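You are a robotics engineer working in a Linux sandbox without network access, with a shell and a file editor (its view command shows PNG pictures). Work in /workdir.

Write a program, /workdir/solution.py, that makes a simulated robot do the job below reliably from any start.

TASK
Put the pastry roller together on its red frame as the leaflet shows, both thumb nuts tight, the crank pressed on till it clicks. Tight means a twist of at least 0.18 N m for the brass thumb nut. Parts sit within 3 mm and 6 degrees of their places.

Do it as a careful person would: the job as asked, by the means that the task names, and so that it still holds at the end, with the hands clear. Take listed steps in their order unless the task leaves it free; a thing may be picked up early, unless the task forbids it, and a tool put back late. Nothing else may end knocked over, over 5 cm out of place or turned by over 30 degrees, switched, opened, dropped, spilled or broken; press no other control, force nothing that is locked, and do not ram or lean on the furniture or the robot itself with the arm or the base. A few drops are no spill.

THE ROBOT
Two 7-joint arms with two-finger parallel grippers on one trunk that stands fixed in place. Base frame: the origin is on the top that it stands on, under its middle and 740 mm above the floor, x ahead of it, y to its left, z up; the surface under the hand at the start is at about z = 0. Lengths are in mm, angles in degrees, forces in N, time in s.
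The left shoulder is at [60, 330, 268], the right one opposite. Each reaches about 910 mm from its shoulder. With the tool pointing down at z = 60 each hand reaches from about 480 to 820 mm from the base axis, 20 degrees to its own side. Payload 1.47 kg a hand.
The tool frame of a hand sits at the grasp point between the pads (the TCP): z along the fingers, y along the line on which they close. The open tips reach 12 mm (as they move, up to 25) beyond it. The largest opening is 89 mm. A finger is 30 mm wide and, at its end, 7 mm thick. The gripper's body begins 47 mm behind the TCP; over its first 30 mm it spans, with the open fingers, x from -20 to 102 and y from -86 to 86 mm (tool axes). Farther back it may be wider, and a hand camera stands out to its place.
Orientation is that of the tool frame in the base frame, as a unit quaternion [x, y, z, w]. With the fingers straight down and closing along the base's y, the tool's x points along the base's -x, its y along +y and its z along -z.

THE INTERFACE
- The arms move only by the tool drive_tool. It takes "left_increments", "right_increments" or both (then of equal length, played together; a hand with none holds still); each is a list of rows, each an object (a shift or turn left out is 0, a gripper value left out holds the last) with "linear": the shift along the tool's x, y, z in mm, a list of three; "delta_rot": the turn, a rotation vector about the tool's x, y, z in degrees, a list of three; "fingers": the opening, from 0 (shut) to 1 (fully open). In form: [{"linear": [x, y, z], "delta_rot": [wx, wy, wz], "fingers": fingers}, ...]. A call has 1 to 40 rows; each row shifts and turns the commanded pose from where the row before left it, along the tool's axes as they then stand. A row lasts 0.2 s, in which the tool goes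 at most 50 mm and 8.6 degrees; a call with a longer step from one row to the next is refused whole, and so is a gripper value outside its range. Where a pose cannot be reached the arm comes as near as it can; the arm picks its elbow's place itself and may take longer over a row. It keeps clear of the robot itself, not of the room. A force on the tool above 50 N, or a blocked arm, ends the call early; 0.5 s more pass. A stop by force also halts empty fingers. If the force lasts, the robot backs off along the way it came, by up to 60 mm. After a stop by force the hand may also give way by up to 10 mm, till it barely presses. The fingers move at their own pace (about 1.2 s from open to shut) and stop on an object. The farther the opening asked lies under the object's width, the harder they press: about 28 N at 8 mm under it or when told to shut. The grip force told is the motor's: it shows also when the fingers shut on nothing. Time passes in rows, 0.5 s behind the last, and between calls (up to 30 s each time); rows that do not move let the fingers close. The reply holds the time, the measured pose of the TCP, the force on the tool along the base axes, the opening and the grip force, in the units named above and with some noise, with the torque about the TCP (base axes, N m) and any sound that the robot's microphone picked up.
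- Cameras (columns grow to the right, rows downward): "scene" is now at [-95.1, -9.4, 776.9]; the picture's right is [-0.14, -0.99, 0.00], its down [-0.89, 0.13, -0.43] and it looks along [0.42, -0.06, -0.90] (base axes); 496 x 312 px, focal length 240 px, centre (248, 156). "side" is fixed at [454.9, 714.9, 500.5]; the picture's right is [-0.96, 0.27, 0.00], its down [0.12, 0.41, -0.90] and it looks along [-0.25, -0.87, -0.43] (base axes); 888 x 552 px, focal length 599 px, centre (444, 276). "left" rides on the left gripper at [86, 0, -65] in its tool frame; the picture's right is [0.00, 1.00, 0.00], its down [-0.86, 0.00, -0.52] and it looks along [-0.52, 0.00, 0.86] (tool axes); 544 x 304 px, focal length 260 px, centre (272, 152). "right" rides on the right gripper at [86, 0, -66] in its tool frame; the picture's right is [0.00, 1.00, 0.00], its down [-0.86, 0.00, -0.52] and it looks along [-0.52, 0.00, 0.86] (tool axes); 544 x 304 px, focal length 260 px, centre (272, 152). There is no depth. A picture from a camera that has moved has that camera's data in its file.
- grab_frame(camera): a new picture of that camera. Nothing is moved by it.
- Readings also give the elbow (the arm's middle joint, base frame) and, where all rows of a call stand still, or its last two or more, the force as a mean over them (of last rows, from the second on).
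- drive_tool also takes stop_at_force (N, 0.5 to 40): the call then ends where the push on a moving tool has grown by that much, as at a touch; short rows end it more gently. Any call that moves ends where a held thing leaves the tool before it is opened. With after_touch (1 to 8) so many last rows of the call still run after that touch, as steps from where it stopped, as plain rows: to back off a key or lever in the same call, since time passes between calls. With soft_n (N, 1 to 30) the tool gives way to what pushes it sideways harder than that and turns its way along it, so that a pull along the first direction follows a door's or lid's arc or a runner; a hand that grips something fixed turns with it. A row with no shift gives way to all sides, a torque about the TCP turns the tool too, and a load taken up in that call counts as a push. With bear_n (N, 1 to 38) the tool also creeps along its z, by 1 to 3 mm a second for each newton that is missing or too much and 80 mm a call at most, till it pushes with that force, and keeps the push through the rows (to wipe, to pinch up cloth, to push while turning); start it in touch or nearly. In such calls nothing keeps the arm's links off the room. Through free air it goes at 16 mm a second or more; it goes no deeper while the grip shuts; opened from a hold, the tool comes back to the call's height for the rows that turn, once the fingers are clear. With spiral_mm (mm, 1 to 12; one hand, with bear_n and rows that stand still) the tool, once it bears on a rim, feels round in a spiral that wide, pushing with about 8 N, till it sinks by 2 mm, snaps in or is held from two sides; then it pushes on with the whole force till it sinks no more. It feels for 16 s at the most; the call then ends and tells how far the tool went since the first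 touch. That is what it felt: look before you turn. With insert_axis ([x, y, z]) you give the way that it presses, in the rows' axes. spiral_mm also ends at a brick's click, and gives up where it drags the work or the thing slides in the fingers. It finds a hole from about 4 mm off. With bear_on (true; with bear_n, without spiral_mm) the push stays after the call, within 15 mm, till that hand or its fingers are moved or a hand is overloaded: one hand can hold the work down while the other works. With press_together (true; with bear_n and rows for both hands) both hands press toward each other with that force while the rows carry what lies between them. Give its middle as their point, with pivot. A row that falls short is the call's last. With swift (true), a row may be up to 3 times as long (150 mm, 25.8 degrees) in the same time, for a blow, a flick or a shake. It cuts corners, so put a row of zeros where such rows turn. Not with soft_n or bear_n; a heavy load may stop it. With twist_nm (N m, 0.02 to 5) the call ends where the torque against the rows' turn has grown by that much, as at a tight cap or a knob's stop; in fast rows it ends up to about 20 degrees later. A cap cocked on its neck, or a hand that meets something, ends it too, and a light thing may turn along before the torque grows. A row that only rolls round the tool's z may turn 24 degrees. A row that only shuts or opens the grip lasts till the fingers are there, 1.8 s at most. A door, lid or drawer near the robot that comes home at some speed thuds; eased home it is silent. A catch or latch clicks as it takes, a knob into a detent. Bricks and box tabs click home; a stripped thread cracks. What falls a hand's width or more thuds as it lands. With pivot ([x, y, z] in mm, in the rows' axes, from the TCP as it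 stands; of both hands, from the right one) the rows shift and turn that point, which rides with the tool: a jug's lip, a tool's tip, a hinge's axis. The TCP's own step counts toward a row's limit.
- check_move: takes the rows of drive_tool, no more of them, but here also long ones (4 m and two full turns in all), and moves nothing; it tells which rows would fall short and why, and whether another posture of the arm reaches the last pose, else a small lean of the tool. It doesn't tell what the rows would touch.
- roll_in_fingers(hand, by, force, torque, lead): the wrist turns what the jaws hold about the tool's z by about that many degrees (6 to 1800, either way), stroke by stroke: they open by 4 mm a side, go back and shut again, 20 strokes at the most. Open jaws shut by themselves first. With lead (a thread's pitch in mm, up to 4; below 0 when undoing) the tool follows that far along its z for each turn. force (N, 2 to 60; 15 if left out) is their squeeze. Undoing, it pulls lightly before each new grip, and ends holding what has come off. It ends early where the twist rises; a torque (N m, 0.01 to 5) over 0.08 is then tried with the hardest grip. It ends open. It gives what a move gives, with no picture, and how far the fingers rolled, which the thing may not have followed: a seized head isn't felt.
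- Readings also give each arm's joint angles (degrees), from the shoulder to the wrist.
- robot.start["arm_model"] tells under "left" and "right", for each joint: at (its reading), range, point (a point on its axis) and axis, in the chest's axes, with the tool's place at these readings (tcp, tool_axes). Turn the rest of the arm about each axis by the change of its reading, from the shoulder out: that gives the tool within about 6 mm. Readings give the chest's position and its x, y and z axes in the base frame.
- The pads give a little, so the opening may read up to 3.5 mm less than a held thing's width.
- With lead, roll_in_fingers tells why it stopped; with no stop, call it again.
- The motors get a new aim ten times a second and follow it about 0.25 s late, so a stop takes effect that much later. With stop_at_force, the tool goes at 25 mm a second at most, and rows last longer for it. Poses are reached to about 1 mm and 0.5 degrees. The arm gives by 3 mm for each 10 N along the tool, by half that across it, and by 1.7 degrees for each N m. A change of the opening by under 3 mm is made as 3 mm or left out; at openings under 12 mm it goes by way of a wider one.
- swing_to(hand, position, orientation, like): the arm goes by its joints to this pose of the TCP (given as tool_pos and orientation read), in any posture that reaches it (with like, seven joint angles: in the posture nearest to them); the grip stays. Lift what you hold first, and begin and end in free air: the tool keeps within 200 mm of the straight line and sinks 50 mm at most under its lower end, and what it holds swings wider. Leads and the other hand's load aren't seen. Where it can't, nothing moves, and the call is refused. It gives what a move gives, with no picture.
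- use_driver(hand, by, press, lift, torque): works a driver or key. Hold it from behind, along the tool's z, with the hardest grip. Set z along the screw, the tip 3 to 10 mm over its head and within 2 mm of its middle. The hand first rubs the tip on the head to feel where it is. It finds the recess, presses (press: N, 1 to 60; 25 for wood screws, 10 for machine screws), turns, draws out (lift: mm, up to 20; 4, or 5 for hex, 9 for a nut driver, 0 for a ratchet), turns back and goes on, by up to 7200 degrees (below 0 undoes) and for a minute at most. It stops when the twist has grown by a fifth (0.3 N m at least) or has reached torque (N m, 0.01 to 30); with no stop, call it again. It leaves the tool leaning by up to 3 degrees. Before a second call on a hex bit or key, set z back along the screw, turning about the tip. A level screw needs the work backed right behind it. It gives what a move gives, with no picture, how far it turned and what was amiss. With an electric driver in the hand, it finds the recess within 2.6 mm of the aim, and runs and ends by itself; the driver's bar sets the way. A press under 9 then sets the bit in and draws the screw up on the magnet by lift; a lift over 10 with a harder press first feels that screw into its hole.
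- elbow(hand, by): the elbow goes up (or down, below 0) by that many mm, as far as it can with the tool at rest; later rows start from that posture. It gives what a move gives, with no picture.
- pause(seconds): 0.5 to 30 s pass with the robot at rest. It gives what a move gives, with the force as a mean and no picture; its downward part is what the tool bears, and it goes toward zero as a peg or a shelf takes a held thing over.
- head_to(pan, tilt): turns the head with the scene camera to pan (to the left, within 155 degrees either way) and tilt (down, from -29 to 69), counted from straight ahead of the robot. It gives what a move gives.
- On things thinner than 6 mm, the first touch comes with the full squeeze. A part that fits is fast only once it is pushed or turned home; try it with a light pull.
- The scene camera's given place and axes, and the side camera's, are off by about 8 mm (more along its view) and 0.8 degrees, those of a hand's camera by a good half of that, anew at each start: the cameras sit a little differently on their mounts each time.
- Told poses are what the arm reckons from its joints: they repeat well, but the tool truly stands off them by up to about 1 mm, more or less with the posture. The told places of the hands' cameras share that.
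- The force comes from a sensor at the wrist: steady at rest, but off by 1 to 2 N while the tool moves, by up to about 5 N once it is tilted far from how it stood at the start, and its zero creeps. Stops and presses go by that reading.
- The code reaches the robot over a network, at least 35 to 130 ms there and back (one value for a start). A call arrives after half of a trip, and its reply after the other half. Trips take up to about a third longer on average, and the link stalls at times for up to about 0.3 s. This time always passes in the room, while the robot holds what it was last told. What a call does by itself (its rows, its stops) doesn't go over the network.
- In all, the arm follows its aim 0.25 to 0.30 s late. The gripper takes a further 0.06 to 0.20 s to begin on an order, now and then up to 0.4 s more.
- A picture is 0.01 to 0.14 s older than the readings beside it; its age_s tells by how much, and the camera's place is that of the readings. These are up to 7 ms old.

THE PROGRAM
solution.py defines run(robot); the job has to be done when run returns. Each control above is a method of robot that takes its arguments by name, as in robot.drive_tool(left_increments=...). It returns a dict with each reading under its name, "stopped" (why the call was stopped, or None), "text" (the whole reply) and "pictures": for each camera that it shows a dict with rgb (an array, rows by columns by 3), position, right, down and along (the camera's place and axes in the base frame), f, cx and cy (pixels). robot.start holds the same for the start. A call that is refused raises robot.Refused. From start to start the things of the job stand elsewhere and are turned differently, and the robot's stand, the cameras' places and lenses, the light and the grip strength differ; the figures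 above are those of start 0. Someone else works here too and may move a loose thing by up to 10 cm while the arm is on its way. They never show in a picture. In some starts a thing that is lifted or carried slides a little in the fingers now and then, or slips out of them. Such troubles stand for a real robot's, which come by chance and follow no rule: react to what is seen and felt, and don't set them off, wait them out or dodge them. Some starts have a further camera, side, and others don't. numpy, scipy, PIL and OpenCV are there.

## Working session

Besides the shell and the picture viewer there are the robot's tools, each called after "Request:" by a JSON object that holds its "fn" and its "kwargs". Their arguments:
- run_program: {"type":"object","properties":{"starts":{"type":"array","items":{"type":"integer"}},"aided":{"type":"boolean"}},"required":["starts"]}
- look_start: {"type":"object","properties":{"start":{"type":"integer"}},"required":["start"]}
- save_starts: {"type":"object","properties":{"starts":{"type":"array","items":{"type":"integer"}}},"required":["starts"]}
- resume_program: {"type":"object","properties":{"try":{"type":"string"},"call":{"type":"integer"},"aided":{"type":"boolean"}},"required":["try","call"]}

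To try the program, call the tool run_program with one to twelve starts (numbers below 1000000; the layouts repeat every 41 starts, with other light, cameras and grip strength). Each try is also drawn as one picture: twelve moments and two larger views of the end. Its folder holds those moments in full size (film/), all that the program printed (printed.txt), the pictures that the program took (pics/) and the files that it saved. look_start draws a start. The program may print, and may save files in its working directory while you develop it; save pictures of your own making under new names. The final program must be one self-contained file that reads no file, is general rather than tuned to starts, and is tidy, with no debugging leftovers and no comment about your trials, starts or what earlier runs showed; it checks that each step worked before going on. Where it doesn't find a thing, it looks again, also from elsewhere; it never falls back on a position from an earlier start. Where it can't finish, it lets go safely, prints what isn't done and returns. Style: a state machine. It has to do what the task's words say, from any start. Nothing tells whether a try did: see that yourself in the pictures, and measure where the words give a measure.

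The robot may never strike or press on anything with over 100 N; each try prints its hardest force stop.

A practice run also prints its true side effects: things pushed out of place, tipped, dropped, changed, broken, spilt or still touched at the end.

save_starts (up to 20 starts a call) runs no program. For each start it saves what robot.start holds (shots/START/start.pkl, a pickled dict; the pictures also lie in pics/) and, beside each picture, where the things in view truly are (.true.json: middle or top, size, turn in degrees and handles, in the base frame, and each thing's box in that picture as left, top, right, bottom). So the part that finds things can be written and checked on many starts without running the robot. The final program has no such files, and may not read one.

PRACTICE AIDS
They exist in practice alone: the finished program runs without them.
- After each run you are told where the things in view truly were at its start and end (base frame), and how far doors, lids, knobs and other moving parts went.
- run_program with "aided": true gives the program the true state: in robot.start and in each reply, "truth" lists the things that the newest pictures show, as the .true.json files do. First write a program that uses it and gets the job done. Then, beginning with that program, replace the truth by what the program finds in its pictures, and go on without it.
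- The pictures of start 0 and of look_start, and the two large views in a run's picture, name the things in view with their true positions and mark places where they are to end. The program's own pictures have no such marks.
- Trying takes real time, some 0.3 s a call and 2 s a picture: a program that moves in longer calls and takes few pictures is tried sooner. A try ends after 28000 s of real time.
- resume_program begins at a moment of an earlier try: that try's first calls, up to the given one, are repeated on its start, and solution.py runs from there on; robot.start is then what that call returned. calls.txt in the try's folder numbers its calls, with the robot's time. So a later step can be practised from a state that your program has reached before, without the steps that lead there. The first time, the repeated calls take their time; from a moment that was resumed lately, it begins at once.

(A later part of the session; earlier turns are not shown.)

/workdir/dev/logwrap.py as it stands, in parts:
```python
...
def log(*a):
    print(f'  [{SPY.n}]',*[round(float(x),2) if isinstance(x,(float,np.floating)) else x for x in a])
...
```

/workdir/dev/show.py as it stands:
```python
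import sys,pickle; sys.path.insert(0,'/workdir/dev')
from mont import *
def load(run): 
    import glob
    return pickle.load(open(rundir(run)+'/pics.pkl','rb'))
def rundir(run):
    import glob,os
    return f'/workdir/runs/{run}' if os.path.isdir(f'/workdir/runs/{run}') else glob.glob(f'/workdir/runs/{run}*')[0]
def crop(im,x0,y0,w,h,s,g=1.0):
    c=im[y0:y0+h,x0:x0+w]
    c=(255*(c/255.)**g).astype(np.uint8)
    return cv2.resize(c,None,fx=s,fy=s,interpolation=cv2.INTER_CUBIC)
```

```bash
cd /workdir; cat src/40_vision.py src/45_find.py
```

```text
# ---------------------------------------------------------------- pictures

CAMERA_IN_TOOL = pose((86.3, 0, -66), np.array([[0, 1, 0], [-0.8566, 0, -0.516], [-0.516, 0, 0.8566]]).T)
MOUNT_SLACK = np.array([3.0, 3.0, 6.0, 0.6, 0.6, 0.6])


class Camera:
    """What is learnt about a hand camera: how it truly sits, and how the wooden top looks in it."""

    def __init__(self):
        self.error = np.zeros(6)
        self.calibrated = False
        self.wood = None


def grown(mask, pixels):
    size = 2 * abs(pixels) + 1
    change = cv2.dilate if pixels > 0 else cv2.erode
    return change(mask.astype(np.uint8), cv2.getStructuringElement(cv2.MORPH_ELLIPSE, (size, size))) > 0


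def sample(image, pixels):
    pixels = pixels.astype(np.float32)
    return cv2.remap(image, pixels[..., 0], pixels[..., 1], cv2.INTER_LINEAR, borderMode=cv2.BORDER_REPLICATE)


class View:
    """One picture of a hand camera."""

    def __init__(self, picture, camera, tool, opening):
        self.focal, self.centre = picture["f"], np.array([picture["cx"], picture["cy"]]) - 0.5
        self.rgb = np.asarray(picture["rgb"])
        self.size = self.rgb.shape[:2]
        self.camera, self.tool, self.opening = camera, tool, opening
        self.load = []

    @property
    def eye(self):
        return self.tool @ CAMERA_IN_TOOL @ nudge(self.camera.error)

    def project(self, points):
        local = carry(inverse(self.eye), points)
        return local[..., :2] / np.maximum(local[..., 2:], 12.0) * self.focal + self.centre

    def ground(self, pixels, height):
        """Where the rays of pixels meet a level plane."""
        eye = self.eye
        rays = (np.asarray(pixels, float) - self.centre) / self.focal @ eye[:3, :2].T + eye[:3, 2]
        return eye[:3, 3] + rays * (height - eye[2, 3]) / np.minimum(rays[..., 2:], -0.05)

    def within(self, pixels, rim=2):
        return np.all((pixels >= rim) & (pixels <= np.array(self.size[::-1]) - 1 - rim), -1)

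    def paint(self, shape, place):
        """The mask of the pixels that a shape covers."""
        mask = np.zeros(self.size, np.uint8)
        corners = np.round(np.clip(self.project(carry(place, shape.hull)), -9000, 9000) * 8).astype(np.int32)
        for outline in np.split(corners, shape.splits):
            cv2.fillConvexPoly(mask, cv2.convexHull(outline), 1, shift=3)
        return mask > 0

    def roots(self):
        return np.sqrt(self.rgb.astype(np.float32) + 6)

    def tones(self):
        """Lightness, warmth and greenness of every pixel, counted from those of the wood."""
        red, green, blue = np.log(cv2.GaussianBlur(self.rgb.astype(np.float32), (0, 0), 0.7) + 8).transpose(2, 0, 1)
        tones = np.stack([(red + green) / 2, red - blue, green - (red + blue) / 2], 2)
        some = tones[::4, ::4]
        if self.camera.wood is None:
            ahead = self.ground(np.mgrid[:self.size[0]:4, :self.size[1]:4][::-1].transpose(1, 2, 0), 0)[..., 0]
            self.camera.wood = np.median(some[(ahead > 100) & (ahead < 430) & (some[..., 1] > 0.15)], 0)
        wooden = np.all(np.abs(some - self.camera.wood) < (0.8, 0.17, 0.06), 2)
        return tones - (np.median(some[wooden], 0) if wooden.mean() > 0.04 else self.camera.wood).astype(np.float32)

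    def colours(self):
        """Masks of the pixels of each colour."""
        light, warm, green = self.tones.transpose(2, 0, 1)
        red, blue = (green < -0.22) & (warm > -0.25), warm < -0.92
        dark = (light < -0.3) & (warm < -0.2) & (light + 2 * warm < -1.05) & ~blue & ~red
        pale = (warm < -0.27) & (light > -0.75) & ~blue & ~red
        gold = (green > 0.11) & (warm > -0.3) | (light > 0.36) & (green > 0.0) & (warm < -0.12)
        wood = ~(red | blue | dark | pale | gold) & (warm < 0.45)
        return {"red": red, "blue": blue, "dark": dark, "pale": pale, "gold": gold, "wood": wood}

    def fingers(self, margin):
        """The mask of the hand's own fingers, with a margin in pixels."""
        return grown(self.paint(Shape(finger_solids(self.opening)), self.tool), margin)

    def seek_edges(self, pixels, normals, reach, colour=None):
        """How far along its normal the nearest strong edge lies from each pixel, and its contrast.

        With a colour, only the borders of that colour count as edges.
        """
        image = self.roots if colour is None else np.dstack([self.colours[colour].astype(np.float32) * 2] * 3)
        steps = np.arange(-reach - 1, reach + 1.01, 0.5)
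        line, aside = pixels[:, None] + steps[:, None] * normals[:, None], normals[:, None, ::-1] * (-1, 1)
        profile = sum(sample(image, line + side * aside) for side in (-1, 0, 1)) / 3
        change, steps = profile[:, 2:] - profile[:, :-2], steps[1:-1]
        grey = change.mean(2, keepdims=True)
        contrast = np.sqrt(grey[..., 0] ** 2 + 4 * np.mean((change - grey) ** 2, 2)).astype(float)
        peaks = (contrast[:, 1:-1] >= contrast[:, 2:]) & (contrast[:, 1:-1] > contrast[:, :-2])
        merit = peaks * contrast[:, 1:-1] * np.exp(-0.5 * (steps[1:-1] / (0.6 * reach)) ** 2)
        rows, best = np.arange(len(pixels)), merit.argmax(1) + 1
        before, peak, after = (contrast[rows, best + k] for k in (-1, 0, 1))
        fine = np.clip(0.25 * (before - after) / np.minimum(before - 2 * peak + after, -1e-6), -0.5, 0.5)
        return steps[best] + fine, np.where(merit.max(1) > 0, peak, 0.0)


# ---------------------------------------------------------------- fitting shapes to pictures

class Edges:
    """The edges of a shape that show in a view, and the edges of the picture that lie next to them."""

    def __init__(self, shape, place, view, blocked, others, reach, colour):
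        eye = view.eye
        distance = norm(carry(place, shape.middle) - eye[:3, 3])
        step = 2.0 ** np.clip(round(math.log2(3.0 * distance / view.focal)), 0, 2)
        points, tangents, out, shows = shape.edges(carry(inverse(place), eye[:3, 3]), step)
        points, tangents, self.outline = carry(place, points), tangents @ place[:3, :3].T, norm(out) > 0
        pixels = view.project(points)
        self.expected = np.sum(shows & self.outline)
        shows &= (self.outline | (colour is None)) & view.within(pixels, 3) & (carry(inverse(eye), points)[:, 2] > 30)
        shows[shows] = ~blocked[tuple(np.round(pixels[shows]).astype(int).T[::-1])]
        for other, at in [*others, *view.load]:
            shows[shows] = ~other.hides(carry(inverse(at), points[shows]), carry(inverse(at), eye[:3, 3]))
        self.points, self.pixels, self.outline = points[shows], pixels[shows], self.outline[shows]
        self.normals = unit(view.project(self.points + 0.1 * tangents[shows]) - self.pixels)[:, ::-1] * (-1, 1)
        self.local = carry(inverse(eye), self.points)
        rate = view.focal / self.local[:, 2:]
        depthward = -np.sum(self.normals * self.local[:, :2], 1, keepdims=True) / self.local[:, 2:]
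        self.slope = rate * np.hstack([self.normals, depthward])
        self.offsets, self.contrast = (view.seek_edges(self.pixels, self.normals, reach, colour) if shows.any()
                                       else np.zeros((2, 0)))
        self.view = view

    def by_pose(self, pivot):
        """How the edges move in the picture as the shape is nudged about a pivot."""
        slope = self.slope @ (inverse(pivot) @ self.view.eye)[:3, :3].T
        return np.hstack([slope, np.radians(np.cross(carry(inverse(pivot), self.points), slope))])

    def by_mount(self):
        return -np.hstack([self.slope, np.radians(np.cross(self.local, self.slope))])


class Fit:
    """Moves a shape till its edges lie on those of the pictures.

    The slack tells how far it may be shifted along and turned about the pivot's axes.  The
    others are shapes that may hide it.  The given cameras' mounts are fitted too.
    """

    def __init__(self, shape, guess, views, slack, pivot=None, others=(), reaches=(4, 2.5, 1.5, 1.5), cameras=(),
                 margin=2, colour=None):
        pivot = shift(*carry(guess, shape.middle)) if pivot is None else pivot
        slack = np.concatenate([np.maximum(slack, 1e-4)] + [MOUNT_SLACK] * len(cameras))
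        state = np.concatenate([np.zeros(6)] + [camera.error for camera in cameras])
        masks = [view.fingers(margin if view.camera.calibrated else 14) for view in views]
        self.place = guess
        for reach in reaches:
            self.edges = [Edges(shape, self.place, view, mask, others, reach, colour)
                          for view, mask in zip(views, masks)]
            slopes = np.vstack([np.hstack([edges.by_pose(pivot @ shift(*state[:3]))]
                                          + [edges.by_mount() * (edges.view.camera is camera) for camera in cameras])
                                for edges in self.edges])
            offsets, contrast, outline = (np.concatenate([getattr(edges, name) for edges in self.edges])
                                          for name in ("offsets", "contrast", "outline"))
            trust = np.clip((contrast - 0.15) / 0.6, 0, 1) * np.where(outline, 1.0, 0.5) / 0.8 ** 2
            change = np.zeros(len(state))
            for _ in range(8):
                weighted = slopes.T * (trust / (1 + ((offsets - slopes @ change) / (0.3 * reach)) ** 2))
                change = np.linalg.solve(weighted @ slopes + np.diag(slack ** -2.0),
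                                         weighted @ offsets - state / slack ** 2)
            state += change
            self.place = pivot @ nudge(state[:6]) @ inverse(pivot) @ guess
            for k, camera in enumerate(cameras):
                camera.error = state[6 * k + 6:6 * k + 12].copy()
        met = np.clip((contrast - 0.15) / 0.3, 0, 1) * np.exp(-((offsets - slopes @ change) / 0.9) ** 4)
        self.moved = state[:6]
        self.seen = outline.sum() / max(sum(edges.expected for edges in self.edges), 1)
        self.support = met[outline].sum() / (outline.sum() + 2)
        self.detail = met[~outline].sum() / ((~outline).sum() + 2)


# ---------------------------------------------------------------- finding things

ON_TOP = np.array([8.0, 8.0, 0.3, 0.0, 0.0, 12.0])


class Blob:
    """Pixels of one colour that hang together."""

    def __init__(self, view, pixels, height):
        self.view, self.pixels = view, pixels
        points = view.ground(pixels, height)
        self.spot = points.mean(0)
        spread, axes = np.linalg.eigh(np.cov(points[:, :2].T))
        self.length, self.yaw = math.sqrt(12 * spread[1]), math.degrees(math.atan2(axes[1, 1], axes[0, 1]))

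    def overlap(self, mark, place, clear):
        """Slides a mark over the blob; gives how alike they are and the mark's new place."""
        view, height = self.view, carry(place, mark.middle)[2]
        for again in (True, False):
            painted = view.paint(mark, place)
            showing = painted & clear
            moments = cv2.moments(showing.view(np.uint8))
            if moments["m00"] < 0.55 * np.count_nonzero(painted) + 1:
                return 0.0, place
            if again:
                centres = [self.pixels.mean(0), np.array([moments["m10"], moments["m01"]]) / moments["m00"]]
                place = shift(*np.subtract(*view.ground(centres, height))) @ place
        common = np.count_nonzero(showing[self.pixels[:, 1], self.pixels[:, 0]])
        return common / (moments["m00"] + len(self.pixels) - common), place


def blobs(view, kind, clear, level):
    """The blobs of a kind's colour that are about as large as its mark."""
    mask = view.colours[kind.colour]
    mask = grown(grown(mask, 1), -1) & clear
    count, labels, stats, _ = cv2.connectedComponentsWithStats(mask.view(np.uint8))
    height, found = level + carry(kind.rests[0], kind.mark.middle)[2], []
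    for k in np.flatnonzero(stats[1:, cv2.CC_STAT_AREA] >= 10) + 1:
        piece = (labels == k).view(np.uint8)
        cv2.drawContours(piece, cv2.findContours(piece, cv2.RETR_EXTERNAL, cv2.CHAIN_APPROX_SIMPLE)[0], -1, 1, -1)
        found.append(Blob(view, cv2.findNonZero(piece)[:, 0], height))
    if kind is DRIVE_ROLLER:
        ends = [blob for blob in found if blob.length < 60]
        return [Blob(view, np.vstack([one.pixels, two.pixels]), height) for one, two in itertools.combinations(ends, 2)
                if 130 < norm(one.spot - two.spot) < 172]
    size = np.ptp(kind.mark.hull, axis=0).max()
    return [blob for blob in found if 0.55 * size < blob.length < 1.6 * size]


def guesses(view, kind, rests, level=0.0, wanted=None):
    """Places where a thing of a kind may lie, judging by the blobs of one view."""
    clear, found = ~view.fingers(3 if view.camera.calibrated else 14), []
    for blob, rest in itertools.product(blobs(view, kind, clear, level), rests):
        if wanted is not None and not wanted(blob.spot):
            continue

        def tried(yaw):
            place = flat(0, 0, level, yaw) @ rest
            place[:2, 3] += (blob.spot - carry(place, kind.mark.middle))[:2]
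            return blob.overlap(kind.mark, place, clear) + (yaw,)

        extent = np.ptp(carry(rest, kind.mark.hull), axis=0)
        first = blob.yaw - 90 * (extent[1] > extent[0])
        best = max(map(tried, first + np.array([0, 25, -25, 55, -55, 90])), key=lambda trial: trial[0])
        if best[0] < 0.3:
            continue
        for step in (12, 5, 2):
            best = max([best, tried(best[2] - step), tried(best[2] + step)], key=lambda trial: trial[0])
        both_ways = len(kind.twins) == 1 or not np.allclose(np.abs(rest[2, 2]), 1)
        found += [trial[:2] for trial in [best] + [tried(best[2] + 180)] * both_ways if trial[0] > 0.38]
    return found


class Sighting:
    """A thing fitted to views from a guess, and how well they bear it out."""

    def __init__(self, kind, guess, views, slack=ON_TOP, others=(), **options):
        self.kind = kind
        self.fit = Fit(kind.shape, guess, views, slack, others=others, **options)
        self.place = self.fit.place
        self.spot = carry(self.place, kind.shape.middle)
        inside, beside = np.zeros(2), np.zeros(2)
        for view in views:
            clear = ~view.fingers(3)
            for other, at in others:
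                if norm(carry(at, other.middle) - view.eye[:3, 3]) < norm(self.spot - view.eye[:3, 3]):
                    clear &= ~view.paint(other, at)
            whole, colour = view.paint(kind.shape, self.place), view.colours[kind.colour]
            core, rim = grown(view.paint(kind.mark, self.place), -1), grown(whole, 5) & ~grown(whole, 2)
            inside += np.count_nonzero(core & clear & colour), np.count_nonzero(core & clear)
            beside += np.count_nonzero(rim & clear & view.colours["wood"]), np.count_nonzero(rim & clear)
        self.filled, self.apart = inside[0] / (inside[1] + 3), (beside[0] + 3) / (beside[1] + 3)
        edges = (1 - kind.inner) * self.fit.support + kind.inner * self.fit.detail
        self.merit = edges * min(1.0, self.filled / 0.45) * min(1.0, self.apart / 0.75)


def showing(views, shape, place):
    """The views that hold most of a shape."""
    return [view for view in views if view.within(view.project(carry(place, shape.corners))).mean() > 0.5]


def search(kind, views, rests, level=0.0, wanted=None, others=()):
    """Sightings of a kind of thing at different spots, the best first."""
    first = [Sighting(kind, guess, [view], others=others, reaches=(5, 3, 1.5))
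             for view in views for _, guess in guesses(view, kind, rests, level, wanted)]
    kept = []
    for sighting in sorted(first, key=lambda found: -found.merit):
        if sighting.merit > 0.25 and sum(norm(sighting.spot - other.spot) < 30 for other in kept) < 3:
            kept.append(sighting)
    found = []
    for sighting in kept:
        fitting = [view for view in showing(views, kind.shape, sighting.place) if view.camera.calibrated]
        found.append(Sighting(kind, sighting.place, fitting, others=others) if fitting else sighting)
    found.sort(key=lambda sighting: -sighting.merit)
    return [one for k, one in enumerate(found) if all(norm(one.spot - two.spot) > 22 for two in found[:k])]


def calibrate(rough, views):
    """Fits the frame and the cameras' mounts together; gives the frame's sighting."""
    cameras = [camera for camera in {view.camera for view in views} if sum(view.camera is camera for view in views) > 1]
    slack, rough = (30, 30, 0, 0, 0, 8), shift(z=-rough[2, 3]) @ rough
    body = Fit(FRAME_BODY, rough, views, slack, reaches=(24, 16, 10, 6, 4, 3), cameras=cameras, colour=FRAME.colour).place
    both_ways = [body @ shift(*FRAME_BODY.middle) @ spin(Z * yaw) @ shift(*-FRAME_BODY.middle) for yaw in (0, 180)]
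    pins = [Fit(FRAME_PINS, place, views, (1, 1, 1, 0, 0, 0.3), reaches=(3, 2, 1.5)) for place in both_ways]
    place = both_ways[np.argmax([fit.support for fit in pins])]
    for camera in cameras:
        camera.calibrated = True
    return Sighting(FRAME, place, views, slack, reaches=(4, 2.5, 1.5, 1.5, 1.5), cameras=cameras, margin=4)
```

```bash
cd /workdir; cat src/60_room.py src/70_plan.py; cat dev/logwrap.py dev/build.py dev/lab.py dev/v.py
```

```text
# ---------------------------------------------------------------- the room

CELL = 5.0
CELLS = np.stack(np.meshgrid(np.arange(-100, 760, CELL), np.arange(-950, 600, CELL), 0.0, indexing="ij"), -1)[:, :, 0]
STANDS = Shape([upright(60, y, zs, radius) for y in (-330, 330) for zs, radius in (((0, 12), 64), ((0, 330), 50))]
               + [upright(0, 0, (0, 110), 50), Rod((0, 0, 100), (-50, 0, 450), 30)])
STANDS_CLOUD = STANDS.cloud(10.0)


def distances_to(mask):
    return CELL * cv2.distanceTransform((~mask).view(np.uint8), cv2.DIST_L2, 5)


def cell_of(points):
    indices = np.round((np.asarray(points)[..., :2] - CELLS[0, 0, :2]) / CELL).astype(int)
    return tuple(np.clip(indices, 0, np.array(CELLS.shape[:2]) - 1).T)


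def footprint(points):
    mask = np.zeros(CELLS.shape[:2], bool)
    mask[cell_of(points)] = True
    return mask


class Room:
    """What is known of the place: the bare wood, the leaflets behind it, the frame and the parts."""

    def __init__(self):
        self.bare = np.zeros(CELLS.shape[:2], bool)
        self.frame, self.built, self.loose = None, [], []
        self.backdrop = self.strange = np.zeros((0, 3))

    def note_wood(self, view):
        """Marks the wood that a view shows; brown drawings on a leaflet don't join the top's front."""
        _, labels = cv2.connectedComponents(grown(view.colours["wood"] & ~view.fingers(4), -1).view(np.uint8))
        pixels = view.project(CELLS)
        inside = view.within(pixels) & (carry(inverse(view.eye), CELLS)[..., 2] > 30)
        pieces = np.zeros(self.bare.shape, int)
        pieces[inside] = labels[tuple(np.round(pixels[inside]).astype(int).T[::-1])]
        self.bare |= np.isin(pieces, pieces[CELLS[..., 0] < 400]) & (pieces > 0)

    def kit_test(self):
        """A test of whether a spot is on or at the wood round the frame."""
        near = distances_to(self.bare) < 45
        return lambda spot: spot[0] > -30 and abs(spot[1] - self.frame[1, 3]) < 520 and near[cell_of(spot)]

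    def outline(self):
        """Takes all that rises behind the wood for leaflets, and all else that is unknown for low things."""
        self.bare |= grown(footprint(self.cloud()), 2)
        xs, ys, (frame_x, frame_y) = CELLS[:, 0, 0], CELLS[0, :, 1], self.frame[:2, 3]
        fronts = np.max(grown(grown(self.bare, -1), 1) * xs[:, None], 0).clip(frame_x + 125)
        wall = np.median(fronts[np.abs(ys - frame_y) < 150]) + 185
        self.backdrop = np.array([(min(front + 0.72 * z, wall), y, z)
                                  for front, y in zip(fronts[::2], ys[::2]) for z in range(0, 480, 12)])
        edges = CELLS[~grown(self.bare, 1) & grown(self.bare, 5) & (CELLS[..., 0] < fronts)]
        self.strange = np.vstack([edges + 15 * Z, edges + 35 * Z])

    def standing(self):
        """The frame and what is on it, as kinds and places."""
        return [(FRAME, self.frame)] + self.built

    def shapes(self):
        return [(kind.shape, place) for kind, place in self.standing()]

    def cloud(self, without=None):
        things = self.standing() + [(thing.kind, thing.place) for thing in self.loose if thing is not without]
        return np.vstack([carry(place, kind.cloud) for kind, place in things])

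    def obstacles(self, without=None):
        return Obstacles(self.cloud(without), self.backdrop, self.strange)

    def free_spots(self, radius):
        """Spots on the wood that have so much room round them, with the room that each has."""
        room = distances_to(~self.bare | footprint(self.cloud()))[::4, ::4]
        spots = CELLS[::4, ::4]
        offset = spots - self.frame[:3, 3]
        good = (room > radius) & (spots[..., 0] > 130) & (offset[..., 0] < 130) & (np.abs(offset[..., 1]) < 360)
        return spots[good], room[good]


class Obstacles:
    """Points on all that a hand must keep clear of."""

    def __init__(self, things, backdrop, strange):
        self.points = np.vstack([things, backdrop, STANDS_CLOUD])
        self.margins = np.repeat([0.0, 7.0, 7.0], [len(things), len(backdrop), len(STANDS_CLOUD)])
        self.tall, self.strange = np.vstack([things[things[:, 2] > 90], backdrop[::3]]), strange

    @staticmethod
    def gap(shape, place, points, margins=0.0):
        """The least distance from a shape to points, as far as 30 mm."""
        local = carry(inverse(place), points)
        near = largest(np.maximum(shape.corners[0] - local, local - shape.corners[-1])) < 37
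        return np.min(shape.distance(local[near]) - np.broadcast_to(margins, len(points))[near], initial=30.0)

    def clearance(self, shape, place):
        return self.gap(shape, place, self.points, self.margins)

    def cost(self, arm, tool, opening):
        """How awkward it is for an arm to be at a pose; infinite where it can't be."""
        joints, strain = arm.kinematics.best(tool)
        if joints is None:
            return math.inf
        hand = hand_shape(round(opening))
        elbow, wrist, _ = arm.kinematics.links(joints)
        gap = min(self.clearance(hand, tool), Rod(wrist, elbow, 70).distance(self.tall).min())
        if gap < 1.5 or carry(tool, hand.hull)[:, 2].min() < 0.5:
            return math.inf
        spots = np.array([tool[:2, 3], wrist[:2]])
        crowding = max(230 - norm(spots - arm.kinematics.shoulder[:2] * (1, -1)).min(), 0) / 6
        crowding += max(140 - norm(spots).min(), 0) / 12
        return (strain + crowding + 6 * max(1 - gap / 12, 0) ** 2
                + 3 * np.clip(1 - self.gap(hand, tool, self.strange) / 8, 0, 2))


# ---------------------------------------------------------------- grips and steps

class Grip:
    """How a hand holds a thing: the tool's pose in the thing's axes, and the thing's width there."""

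    def __init__(self, tips, width, flaw=0.0):
        self.tool, self.width, self.flaw = tips @ shift(z=-tip_reach(width)), width, flaw


def from_above(spot, yaw, width, flaw=0.0):
    return Grip(flat(*spot, yaw) @ FINGERS_DOWN, width, flaw)


PAD = np.array([(x, 0, -z) for x in np.arange(-13.5, 14, 1.5) for z in np.arange(1.5, 20, 1.5)])


def pad_area(kind, tips, width):
    """How much of a pad lies on a thing, in square mm."""
    return 2.25 * min(np.count_nonzero(kind.shape.distance(carry(tips, PAD + side * (width / 2 - 1.4) * Y)) < 0)
                      for side in (-1, 1))


def slanting_grips(kind, place):
    """Grips with which a thing can be taken off the top, straight or aslant."""
    grips = []
    for (centre, axis, width), twin, side in itertools.product(kind.pinches, kind.twins[:6], (-1, 1)):
        closing, middle = side * (place @ twin)[:3, :3] @ axis, carry(place @ twin, centre)
        if abs(closing[2]) > 0.2:
            continue
        for lean in (0, 15, -15, 30, -30, 42, -42, 55, -55):
            turn = spin(Z * math.degrees(math.atan2(-closing[0], closing[1]))) @ spin(Y * lean) @ FINGERS_DOWN
            aside = -9 * math.sin(math.radians(lean)) * (width < 30)
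            tips = shift(*middle) @ turn @ shift(aside, 0, 9)
            sunk = 1.8 - carry(tips, [(-15, 0, 0), (15, 0, 0)])[:, 2].min()
            tips = inverse(place) @ tips @ shift(z=-max(sunk, 0) / math.cos(math.radians(lean)))
            area = pad_area(kind, tips, width)
            grip = Grip(tips, width, (lean / 35) ** 2 + 40 / max(area, 1))
            if (area >= 18 and not any(np.allclose(grip.tool, other.tool, atol=0.5) for other in grips)
                    and hand_shape(round(width + 8)).distance(carry(inverse(grip.tool), kind.cloud)).min() > 1):
                grips.append(grip)
    return grips


class Step:
    """One part to put on.

    Its place is in the frame's axes, and it comes there against the direction `back`.  It first
    meets the work `entry` mm short of its place and is let go `release` mm short of it.
    """

    def __init__(self, label, kind, place, grips, entry, release=0.0, back=Z):
        self.label, self.kind, self.place, self.grips = label, kind, place, grips
        self.entry, self.release, self.back = entry, release, back

    def short_by(self, distance):
        return shift(*self.back * distance) @ self.place


def leaflet_steps():
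    block = [from_above((0, 0, 18), yaw, 14) for yaw in (0, 180)]
    spacer = [from_above((0, 0, 1.8), yaw, 14) for yaw in (0, 180)]
    roller = [from_above((0, -off * side, -9), 90 * side, 36, off / 12 - 1) for side in (-1, 1) for off in (12, 24, 36)]
    bridge = [from_above((0, 0, 12), yaw, 21.2) for yaw in (90, -90)]
    nut = [from_above((0, 0, 7), yaw, 25.6) for yaw in range(0, 360, 90)]
    chute = [from_above((0, y, 5.5), yaw, 3.5) for y in (-54.25, 54.25) for yaw in (0, 180)]
    crank = [from_above((26, -15, -8), yaw, 6) for yaw in (0, 180)]
    first, spacers, second, top = DECK_Z + np.cumsum([0, BLOCK_HEIGHT, SPACER_HEIGHT, BLOCK_HEIGHT])
    axle, sides = NOTCH_Z + SHAFT_RADIUS, (("left", SIDE_Y), ("right", -SIDE_Y))
    nuts = top + BRIDGE_HEIGHT
    return [
        *(Step(f"lower {side} block", BLOCK, shift(0, y, first), block, STUD_Z - first, 22) for side, y in sides),
        Step("wooden roller", DRIVE_ROLLER, shift(z=first + axle), roller, 26),
        *(Step(f"{side} spacer", SPACER, shift(0, y, spacers), spacer, STUD_Z - spacers, 13) for side, y in sides),
        *(Step(f"upper {side} block", BLOCK, shift(0, y, second), block, STUD_Z - second) for side, y in sides),
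        Step("white roller", TOP_ROLLER, shift(z=second + axle), roller, 26),
        Step("bridge", BRIDGE, shift(z=top), bridge, STUD_Z - top),
        *(Step(f"{side} thumb nut", NUT, shift(-POST_X * np.sign(y), y, nuts), nut, STUD_Z - nuts) for side, y in sides),
        Step("chute", CHUTE, shift(PEG_X, 0, PEG_SHOULDER_Z), chute, PEG_Z - PEG_SHOULDER_Z),
        Step("crank", CRANK, shift(0, STUB_ROOT_Y, first + axle) @ spin(Y * 50), crank, STUB_ROOT_Y - STUB_END_Y, back=-Y)]


class Pick:
    """A way to take a thing: the arm, the grip and the opening with which the fingers come.

    The twin tells how the thing's axes lie in those of its sighting.
    """

    def __init__(self, arm, thing, twin, grip, opening, cost):
        self.arm, self.thing, self.twin, self.grip, self.opening = arm, thing, twin, grip, opening
        self.cost = cost + max(-np.sign(arm.kinematics.shoulder[1]) * thing.spot[1] - 80, 0) / 60

    @property
    def tool(self):
        return self.thing.place @ self.twin @ self.grip.tool


def cheapest_opening(obstacles, arm, tool, width):
    wide = obstacles.cost(arm, tool, width + 18), width + 18
    return wide if wide[0] < 1.5 else min(wide, (obstacles.cost(arm, tool, width + 9) + 1.5, width + 9))


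def direct_picks(room, arms, step, thing):
    """The picks after which a thing can go straight to its place."""
    obstacles = room.obstacles(thing)
    for arm, grip in itertools.product(arms, step.grips) if thing.place[2, 2] > 0.9 else ():
        tools = [room.frame @ step.short_by(distance) @ grip.tool for distance in (step.release, step.entry + 50)]
        placing = max(arm.kinematics.best(tool)[1] for tool in tools)
        placing += 8 * (1 - Obstacles.gap(hand_shape(round(grip.width)), tools[0], STANDS_CLOUD) / 30)
        for twin in step.kind.twins if placing < math.inf else ():
            cost, opening = cheapest_opening(obstacles, arm, thing.place @ twin @ grip.tool, grip.width)
            if cost < math.inf:
                yield Pick(arm, thing, twin, grip, opening, cost + 2 * placing + grip.flaw)


def slanting_picks(room, arms, thing):
    """All picks that get a thing off the top."""
    obstacles = room.obstacles(thing)
    for arm, grip in itertools.product(arms, slanting_grips(thing.kind, thing.place)):
        cost, opening = cheapest_opening(obstacles, arm, thing.place @ grip.tool, grip.width)
        if cost < math.inf:
            yield Pick(arm, thing, np.eye(4), grip, opening, cost + grip.flaw)


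class Thing:
    """A loose part and where it lies."""

    def __init__(self, kind, place):
        self.kind = kind
        self.lies_at(place)

    @property
    def spot(self):
        return carry(self.place, self.kind.shape.middle)

    def lies_at(self, place):
        """Takes a new place, on the table."""
        self.place = shift(z=-carry(place, self.kind.shape.hull)[:, 2].min()) @ place


def stopovers(room, arms, step, arm, hold, opening):
    """Places where an arm can set down what it holds, so that the step can go on from there."""
    kind, obstacles = step.kind, room.obstacles()
    spots, free = room.free_spots(norm(kind.shape.corners[0] - kind.shape.middle) * 0.7 + 15)
    reach = norm(spots[:, None, :2] - [one.kinematics.shoulder[:2] for one in arms])
    merit = np.minimum(free, 90) - 0.5 * np.maximum(260 - reach.min(1), 0) - 0.08 * norm(spots - arm.tool[:3, 3])
    tried = []
    for spot in spots[np.argsort(-merit)]:
        if len(tried) < 12 and all(norm(spot - other) > 50 for other in tried):
            tried.append(spot)
            places = [flat(*spot, yaw) @ kind.rests[0] @ shift(*-kind.shape.middle * (1, 1, 0)) for yaw in range(0, 360, 30)]
            costs = [obstacles.cost(arm, place @ inverse(hold), opening) for place in places]
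            for cost, k in sorted(zip(costs, range(12)))[:6:2]:
                if cost < 8 and obstacles.clearance(kind.shape, places[k]) > 15:
                    later = Thing(kind, places[k])
                    if any(pick.cost < 12 for pick in direct_picks(room, arms, step, later)):
                        yield places[k]
import sys as _sys, pickle as _pickle, time as _time, traceback as _tb, os as _os
_shots=[]; _calls=[]; _t0=_time.time(); RESUME=None; SPY=None; _base=0
class _Spy:
    def __init__(s,robot): s._r=robot; s.start=robot.start; s.Refused=robot.Refused; s.n=0; s.last=dict(robot.start)
    def __getattr__(s,name):
        f=getattr(s._r,name)
        def g(**kw):
            t=_time.time(); rep=f(**kw); s.n+=1
            rd={k:v for k,v in rep.items() if k!='pictures'}
            if 'left_tool_pos' in rep: s.last=rd
            _calls.append((s.n,name,kw,rd,_time.time()-t))
            if name=='grab_frame': _shots.append((s.n,kw['camera'],rep['pictures'][kw['camera']],{**{k:v for k,v in s.last.items() if k!='pictures'},'truth':rep.get('truth')}))
            if name=='check_move':
                if 'every row' not in rep['text']: print(f'  [{s.n}] check:',rep['text'][:200].replace('\n',' '))
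            elif name!='grab_frame':
                for l in rep['text'].split('\n'):
                    if not l.startswith(('clock','left_','right_','chest','head','left joints allow','right joints allow','stops so far','truth')): print(f'  [{s.n}] TEXT',l[:260])
            return rep
        return g
def log(*a):
    print(f'  [{SPY.n}]',*[round(float(x),2) if isinstance(x,(float,np.floating)) else x for x in a])
def _fixed():
    g=globals(); return {k:v for k,v in g.items() if isinstance(v,(Kind,Shape)) or (isinstance(v,type) and v.__module__==Job.__module__)}
def checkpoint(job,state):
    print(f'[{SPY.n}] t={SPY.last["clock"]:.0f} == {state.__name__} ({job.step.label})')
    ids={id(v):k for k,v in _fixed().items()}; ids[id(SPY)]='SPY'; ids[id(job.steps)]='STEPS'
    for k in _fixed().values():
        if isinstance(k,Kind): ids.setdefault(id(k.shape),('shape',[n for n,v in _fixed().items() if v is k][0]))
    class P(_pickle.Pickler):
        def persistent_id(s,o): return ids.get(id(o))
    _os.makedirs('cp',exist_ok=True)
    if not job.views or state.__name__!='calibrate': P(open(f'cp/{SPY.n:04d}_{state.__name__}.pkl','wb')).dump(job)
def restore(path,spy=None):
    class U(_pickle.Unpickler):
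        def persistent_load(s,k): return spy if k=='SPY' else leaflet_steps() if k=='STEPS' else globals()[k[1]].shape if isinstance(k,tuple) else globals()[k]
    return U(open(path,'rb')).load()
def main(robot):
    if RESUME:
        old=restore(RESUME,robot); n,name=_os.path.basename(RESUME)[:-4].split('_',1); robot.n=int(n)
        job=old
        for k,v in FRESH().items(): job.__dict__.setdefault(k,v)
        EXPERIMENT(job,name)
    else:
        job=Job(robot); job.run(job.survey)
def FRESH(): return {}
def EXPERIMENT(job,name): job.run(getattr(job,name))
def run(robot):
    global SPY
    out=_sys.stdout; _sys.stdout=open('out.txt','w',buffering=1); SPY=_Spy(robot)
    np.set_printoptions(precision=2,suppress=True,linewidth=200)
    try: main(SPY)
    except Exception: _tb.print_exc(file=_sys.stdout)
    finally:
        print('clock',SPY.last['clock'],'real',round(_time.time()-_t0),'cpu',round(_time.process_time()))
        _sys.stdout.close(); _sys.stdout=out
        _pickle.dump(_shots,open('pics.pkl','wb')); _pickle.dump(_calls,open('log.pkl','wb'))
        print(''.join(open('out.txt').readlines()[-3:])[-300:])
import glob,sys,re
def source(upto='99',dev=True):
    s=''.join(open(f).read() for f in sorted(glob.glob('/workdir/src/*.py')) if f.split('/')[-1][:2]<=upto)
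    return s if dev else ''.join(l for l in s.splitlines(True) if not l.rstrip().endswith('#dev'))
if __name__=='__main__':
    # build.py final | dev [resume-checkpoint] [extra files]
    if sys.argv[1]=='final': s=source(dev=False)
    else:
        s=source()+'\n'+open('/workdir/dev/logwrap.py').read()
        for f in sys.argv[2:]: s+='\n'+(f'RESUME={f!r}\n' if f.endswith('.pkl') else open(f).read())
    open('/workdir/solution.py','w').write(s.rstrip()+'\n')
    compile(s,'solution.py','exec')
import sys,time; sys.path.insert(0,'/workdir/dev')
from show import *
import build
exec(compile(build.source('89')+open('/workdir/dev/logwrap.py').read(),'SRC','exec'))
np.set_printoptions(precision=2,suppress=True,linewidth=170)
def views_of(run,cams=None):
    cams=cams or {'left':Camera(),'right':Camera()}; out=[]
    for n,h,p,rd in load(run):
        tool=pose(rd[h+'_tool_pos'],Rotation.from_quat(rd[h+'_orientation']).as_matrix())
        v=View(p,cams[h],tool,rd[h+'_grip_width']); v.n=n; v.hand=h; out.append(v)
    return out,cams
def classmap(v):
    im=np.zeros(v.size+(3,),np.uint8)+np.uint8((255,0,255))
    for k,c in dict(wood=(150,110,70),red=(255,0,0),blue=(0,0,255),dark=(0,0,0),pale=(230,230,230),gold=(255,255,0)).items(): im[v.colours[k]]=c
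    f=v.fingers(1)&~v.fingers(-1); im[f]=(0,255,0)
    return im
def overlay(fit,size=420,pad=14):
    ims=[]
    for e in fit.edges:
        if len(e.pixels)<5: continue
        lo=np.maximum(e.pixels.min(0)-pad,0).astype(int); hi=(e.pixels.max(0)+pad).astype(int); sc=size/max(hi-lo)
        im=cv2.resize(e.view.rgb[lo[1]:hi[1],lo[0]:hi[0]],None,fx=sc,fy=sc,interpolation=cv2.INTER_CUBIC)
        for p,o,d,c in zip(e.pixels,e.outline,e.offsets,e.contrast):
            good=abs(d)<0.9 and c>0.3
            cv2.circle(im,tuple(np.round(((p-lo+.5)*sc-.5)*16).astype(int)),18,((0,255,0) if o else (0,255,255)) if good else (255,0,255),-1,cv2.LINE_AA,4)
        ims.append(im)
    return ims
import sys; sys.path.insert(0,'/workdir/dev')
from show import *
run=sys.argv[1]; P=load(run)
sel=range(len(P)) if len(sys.argv)<3 or sys.argv[2]=='all' else [k for k in range(len(P)) if P[k][0] in eval(sys.argv[2])]
cols=int(sys.argv[3]) if len(sys.argv)>3 else 3
sc=float(sys.argv[4]) if len(sys.argv)>4 else 1.0
save('/workdir/pics/a.png',mont([P[k][2]['rgb'] for k in sel],cols,[f'{P[k][0]} {P[k][1]}' for k in sel],sc))
```

View /workdir/start0/pics/000_side.png

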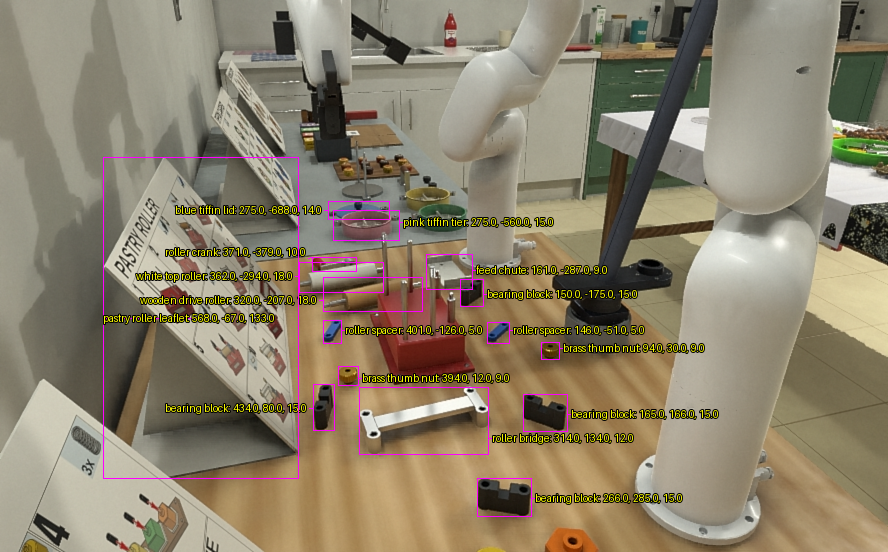

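```bash
cd /workdir; ls runs | tail -8; cat runs/019_start0/out.txt | cut -c1-220 | tail -45
```

```text
017_start0
017_start1
017_start2
018_start2
019_start0
019_start1
019_start2
019_start3
  [39] confirm bearing block [434.13  79.84  14.92] [-0.21  0.29 -0.08 -0.    0.    0.36] [0.92 0.95 0.77 1.   0.81 1.  ]
  [41] confirm bearing block [434.25  79.84  14.77] [ 0.11  0.   -0.23 -0.    0.   -0.03] [0.91 0.96 0.73 1.   0.78 1.  ]
  [43] at grasp [-0.14 -0.32  0.4 ] [0.3 0.1 0.1]
[43] t=75 == grasp (lower left block)
  [46] gripped 14.1 [0.3 0.2 0.3] [ 0.17  0.09 -0.01 -0.    0.   -0.61] [0.86 0.36 0.38]
  [49] load 14.1 [-0.03 -0.    0.33  0.   -0.76 -0.  ] [0.94 0.5  0.4  0.87]
[49] t=80 == offer (lower left block)
  [50] travel right [290.15  10.37 249.61] 130
  [52] load 14.1 [-0.01 -0.    0.27  0.   -0.76 -0.  ] [0.94 0.51 0.4  0.95]
  [54] load 14.1 [ 0.05 -0.    0.09  0.   -0.88 -0.  ] [0.94 0.55 0.39 0.95]
  [54] target [-0.78 -0.37  0.07  0.    0.    0.06] [0.84 0.8 ]
  [55] aim [-0.27  0.1   0.02] [0.02 0.07 0.09]
  [56] aim [-0.07 -0.4   0.12] [0.02 0.07 0.09]
[56] t=88 == lower (lower left block)
  [57] lower 85.42 [ 0.23 -0.2 ] [ 0.4  0.6 -0.3] [-0.03  0.08  0.  ] False
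  [58] lower 28.12 [ 0.03 -0.1 ] [ 1.   0.6 -0.5] [-0.05  0.1   0.  ] False
  [59] lower 21.82 [-0.17 -0.5 ] [ 0.4  0.4 -0.5] [0.   0.03 0.01] False
[61] t=99 == inspect (lower left block)
  [64] inspect [-0.86 -0.69 -1.27  0.37  0.1  -0.61] [0.94 0.81 0.82 0.21]
[64] t=102 == choose (lower right block)
  [64] try lower right block True right 6.66 [266.29 285.27  15.  ] [ 0.  0. -1.] 32
  [65] travel right [266.29 285.27 148.  ] 225
  [67] TEXT right hand out of reach, approached as far as the arm can: row 1
[67] t=108 == approach (lower right block)
  [68] confirm bearing block [265.75 285.44  14.98] [-0.54  0.17 -0.02 -0.   -0.    0.03] [0.93 0.95 0.85 1.   0.84 1.  ]
  [70] confirm bearing block [265.78 285.41  14.9 ] [ 0.03 -0.03 -0.1  -0.   -0.   -0.06] [0.91 0.95 0.79 1.   0.85 1.  ]
  [72] at grasp [ 0.16  0.58 -0.1 ] [0.3 0.1 0. ]
[72] t=114 == grasp (lower right block)
  [75] gripped 14.1 [0.5 0.3 0.4] [ 0.44  0.06 -0.01 -0.   -0.   -0.46] [0.92 0.53 0.39]
  [78] load 14.1 [-0.05 -0.    0.23  0.   -0.53 -0.  ] [0.91 0.56 0.39 0.85]
[78] t=119 == offer (lower right block)
  [79] travel right [ 290.12 -129.34  250.31] 130
  [81] load 14.1 [ 0.01 -0.    0.11  0.   -0.64 -0.  ] [0.9  0.53 0.39 0.96]
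  [83] load 14.1 [ 0.11 -0.    0.04  0.   -0.6  -0.  ] [0.91 0.54 0.39 0.94]
  [83] target [-0.18 -0.21  0.09  0.    0.   -0.03] [0.89 0.7 ]
  [84] aim [ 1.36  0.04 -0.9 ] [ 0.14 -0.06  0.22]
  [85] aim [ 1.66  0.04 -1.  ] [ 0.14 -0.06  0.22]
[85] t=130 == lower (lower right block)
  [86] TEXT stopped in row 5 (right hand): the force on the tool changed by as much as was asked; the commanded pose now lies on the row's line, as far along as the tool got
  [86] lower 105.7 [1.36 0.44] [-0.4  0.2  0.2] [-0.05  0.09  0.01] True
  [87] TEXT the right tool went since the first touch: [-1.4, -0.9, -75.6]
  [87] spiral 30.2 [ -1.5  -0.9 -75.5] None
lower right block: it does not go on
[87] t=140 == recover (lower right block)
clock 140.3 real 254 cpu 11
```

```bash
cd /workdir; cat runs/019_start1/out.txt | cut -c1-220 | tail -32; echo ------; cat runs/019_start3/out.txt | cut -c1-220 | tail -22
```

```text
  [187] travel right [339.57  60.12 250.83] 130
  [189] load 13.9 [-0.58  0.    0.63 -0.   -0.85  0.  ] [0.62 0.6  0.38 0.94]
  [191] load 13.9 [-0.7   0.    0.77 -0.   -0.75  0.  ] [0.61 0.59 0.38 0.94]
  [191] target [-0.25  0.4  -0.13  0.   -0.    0.11] [0.75 0.53]
  [192] aim [-0.12 -0.02  0.4 ] [0.3  0.06 0.02]
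  [193] aim [-1.02  0.18  0.  ] [0.3  0.06 0.02]
[193] t=270 == lower (upper left block)
  [194] lower 46.6 [-0.12  0.48] [ 1.2 -1.9  0.6] [-0.13 -0.05  0.04] False
  [195] lower 5.7 [-0.32 -0.02] [ 2.3 -0.8  0.6] [-0.07 -0.04  0.03] False
  [196] TEXT stopped in row 6 (right hand): the force on the tool changed by as much as was asked; the commanded pose now lies on the row's line, as far along as the tool got
  [196] lower -0.1 [0.08 0.18] [ 0.3 -0.4  1.1] [-0.04 -0.03  0.02] True
[198] t=280 == inspect (upper left block)
  [201] inspect [-2.26  0.29 -4.57  0.14  0.39  0.16] [0.89 0.62 0.87 0.72]
[201] t=282 == choose (upper right block)
  [201] try upper right block False left 2.29 [ 87.88 213.72  15.  ] [-0.33  0.38 -0.87] 32
  [202] travel right [ 300. -700.  330.] 207
  [204] TEXT right hand out of reach, approached as far as the arm can: row 1
  [205] travel left [131.37 162.89 121.88] 330
[206] t=298 == approach (upper right block)
  [207] confirm bearing block [ 88.38 212.89  14.84] [ 0.51 -0.83 -0.16  0.    0.   -0.05] [0.88 0.94 0.64 1.   0.54 0.86]
  [209] confirm bearing block [ 88.54 213.05  14.72] [ 0.16  0.16 -0.28  0.    0.    0.09] [0.81 0.89 0.61 1.   0.44 0.83]
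  [211] at grasp [-1.46  0.06  0.44] [ 0.  -0.2 -0.3]
[211] t=303 == grasp (upper right block)
  [214] gripped 14.9 [-0.2 -0.2 -0.3] [ 1.56 -1.1  -0.07 -0.   -0.   -0.06] [0.91 0.72 0.3 ]
  [217] load 14.9 [ 0.1   0.   -0.09 -0.    0.39  0.  ] [0.92 0.8  0.29 0.3 ]
[217] t=308 == set_down (upper right block)
  [218] travel left [165.78  78.87  71.27] 130
  [220] load 14.9 [-0.37  0.   -0.78 -0.   -0.86 -0.  ] [0.44 0.   0.31 0.62]
  [221] TEXT stopped in row 1 (left hand): the force on the tool passed its limit at 62 N (the readings are from after the stop); the commanded pose is now the measured one
upper right block: the left arm: stopped in row 1 (left hand): the force on the tool passed its limit at 62 N (the readings are from after the stop); the commanded pose is now the measured one
[221] t=312 == recover (upper right block)
clock 311.8 real 484 cpu 13
------
[0] t=0 == survey (lower left block)
[12] t=18 == calibrate (lower left block)
  [13] travel right [ 300. -700.  330.] 278
  [15] travel left [ 286.91 -315.59  246.68] 278
  [17] TEXT left hand out of reach, approached as far as the arm can: row 1
  [19] travel left [ 302.37 -330.65  251.91] 247
  [22] travel left [ 318.18 -315.24  249.54] 252
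  [25] travel left [310. 420. 330.] 250
  [26] TEXT the left forearm leant on something, up to 15 N
  [26] TEXT stopped in row 27 (left hand): the arm was blocked; the commanded pose is now the measured one
lower left block: the left arm: stopped in row 27 (left hand): the arm was blocked; the commanded pose is now the measured one
[26] t=41 == recover (lower left block)
clock 41.3 real 67 cpu 1
```

```bash
cd /workdir; ls runs/019_start1 runs/019_start1/film | head -40; python3 dev/v.py 019_start1 "range(205,225)" 3 1.0; python3 - <<'E'
import pickle,numpy as np
np.set_printoptions(precision=1,suppress=True,linewidth=200)
L=pickle.load(open('/workdir/runs/019_start1/log.pkl','rb'))
for n,name,kw,rd,t in L:
    if 216<=n<=221:
        print(n,name,str(kw)[:600]); print('   ',rd.get('left_tool_pos'),rd.get('left_joint angles'),rd.get('left_elbow'),rd.get('left_contact_force'),rd.get('left_orientation'))
L=pickle.load(open('/workdir/runs/019_start3/log.pkl','rb'))
for n,name,kw,rd,t in L:
    if 21<=n<=26 and name=='drive_tool':
        print(n,name,len(kw.get('left_increments',[]))); print('   ',rd.get('left_tool_pos'),rd.get('left_joint angles'),rd.get('left_elbow'),rd.get('left_contact_force'),rd.get('left_orientation'), rd.get('right_tool_pos'))
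E
```

```text
runs/019_start1:
calls.txt
cp
film
film.png
log.pkl
out.txt
pics
pics.pkl
printed.txt
solution.py

runs/019_start1/film:
00_0s.png
01_18s.png
02_44s.png
03_67s.png
04_85s.png
05_104s.png
06_131s.png
07_161s.png
08_196s.png
09_230s.png
10_274s.png
11_312s.png
216 drive_tool {'left_increments': [{'linear': [-7.500000011592822, 1.878909442465757e-09, -12.990381050073461], 'delta_rot': [0.0, 0.0, 0.0]}, {'linear': [-7.500000011592822, 1.878909442465757e-09, -12.990381050073461], 'delta_rot': [0.0, 0.0, 0.0]}, {'linear': [-7.500000011592822, 1.878909442465757e-09, -12.990381050073461], 'delta_rot': [0.0, 0.0, 0.0]}, {}]}
    [97.1, 203.0, 88.3] [40.9, -31.6, 24.5, 168.2, 17.8, 72.5, -1.0] [-40.2, 388.1, 543.0] [-0.1, 0.1, -0.6] [0.877, -0.405, -0.234, -0.109]
217 grab_frame {'camera': 'left'}
    None None None None None
218 check_move {'left_increments': [{'linear': [-21.061007634901838, 5.276230140252542e-09, -36.47873520706531], 'delta_rot': [0.0, 0.0, 0.0]}, {'linear': [27.333934871527447, 16.608822725633413, -15.78125468621011], 'delta_rot': [0.28815287368872045, 0.02203188547244861, 4.377893157208706]}, {'linear': [29.51684461971871, 7.49902931857339, -16.688123232881427], 'delta_rot': [0.7340294296154865, -0.10688510989521299, 2.802290989073559]}, {'linear': [30.74125425805732, -0.4246287355648005, -17.70374914660768], 'delta_rot': [1.6363452299554389, -0.11857256810140114, 1.494790359118408]}, {'linear': [31.36663309
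    None None None None None
219 drive_tool {'left_increments': [{'linear': [-21.061007634901838, 5.276230140252542e-09, -36.47873520706531], 'delta_rot': [0.0, 0.0, 0.0]}, {'linear': [27.333934871527447, 16.608822725633413, -15.78125468621011], 'delta_rot': [0.28815287368872045, 0.02203188547244861, 4.377893157208706]}, {'linear': [29.51684461971871, 7.49902931857339, -16.688123232881427], 'delta_rot': [0.7340294296154865, -0.10688510989521299, 2.802290989073559]}, {'linear': [30.74125425805732, -0.4246287355648005, -17.70374914660768], 'delta_rot': [1.6363452299554389, -0.11857256810140114, 1.494790359118408]}, {'linear': [31.36663309
    [164.8, 77.8, 73.4] [37.4, 3.2, 28.1, 141.5, 1.3, 65.5, 5.1] [94.9, 272.1, 558.0] [0.1, 0.4, 6.1] [0.837, -0.483, -0.222, -0.131]
220 grab_frame {'camera': 'left'}
    None None None None None
221 drive_tool {'left_increments': [{'linear': [15.628934590047091, -1.226185852538816, 28.08442113253974], 'delta_rot': [-0.15037190679174045, -0.08763658303880621, -0.04180969478175071]}]}
    [167.5, 74.1, 71.5] [37.4, 4.8, 28.1, 140.2, 0.3, 65.9, 5.8] [101.0, 267.2, 555.8] [-0.6, 0.2, -1.3] [0.836, -0.482, -0.225, -0.135]
23 drive_tool 16
    [318.3, -315.3, 249.1] [78.2, 35.0, -15.1, 70.4, 10.6, 61.1, 62.6] [116.0, 128.0, 478.9] [0.0, 0.2, 0.2] [0.992, -0.002, 0.045, 0.12] [300.5, -700.0, 329.9]
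26 drive_tool 32
    [380.6, 342.7, 314.5] [47.5, -45.1, -36.3, 132.7, -22.8, 82.5, 45.4] [-37.0, 481.9, 504.9] [0.1, 0.1, 0.5] [0.977, 0.207, 0.02, 0.035] [300.6, -700.0, 329.8]
```

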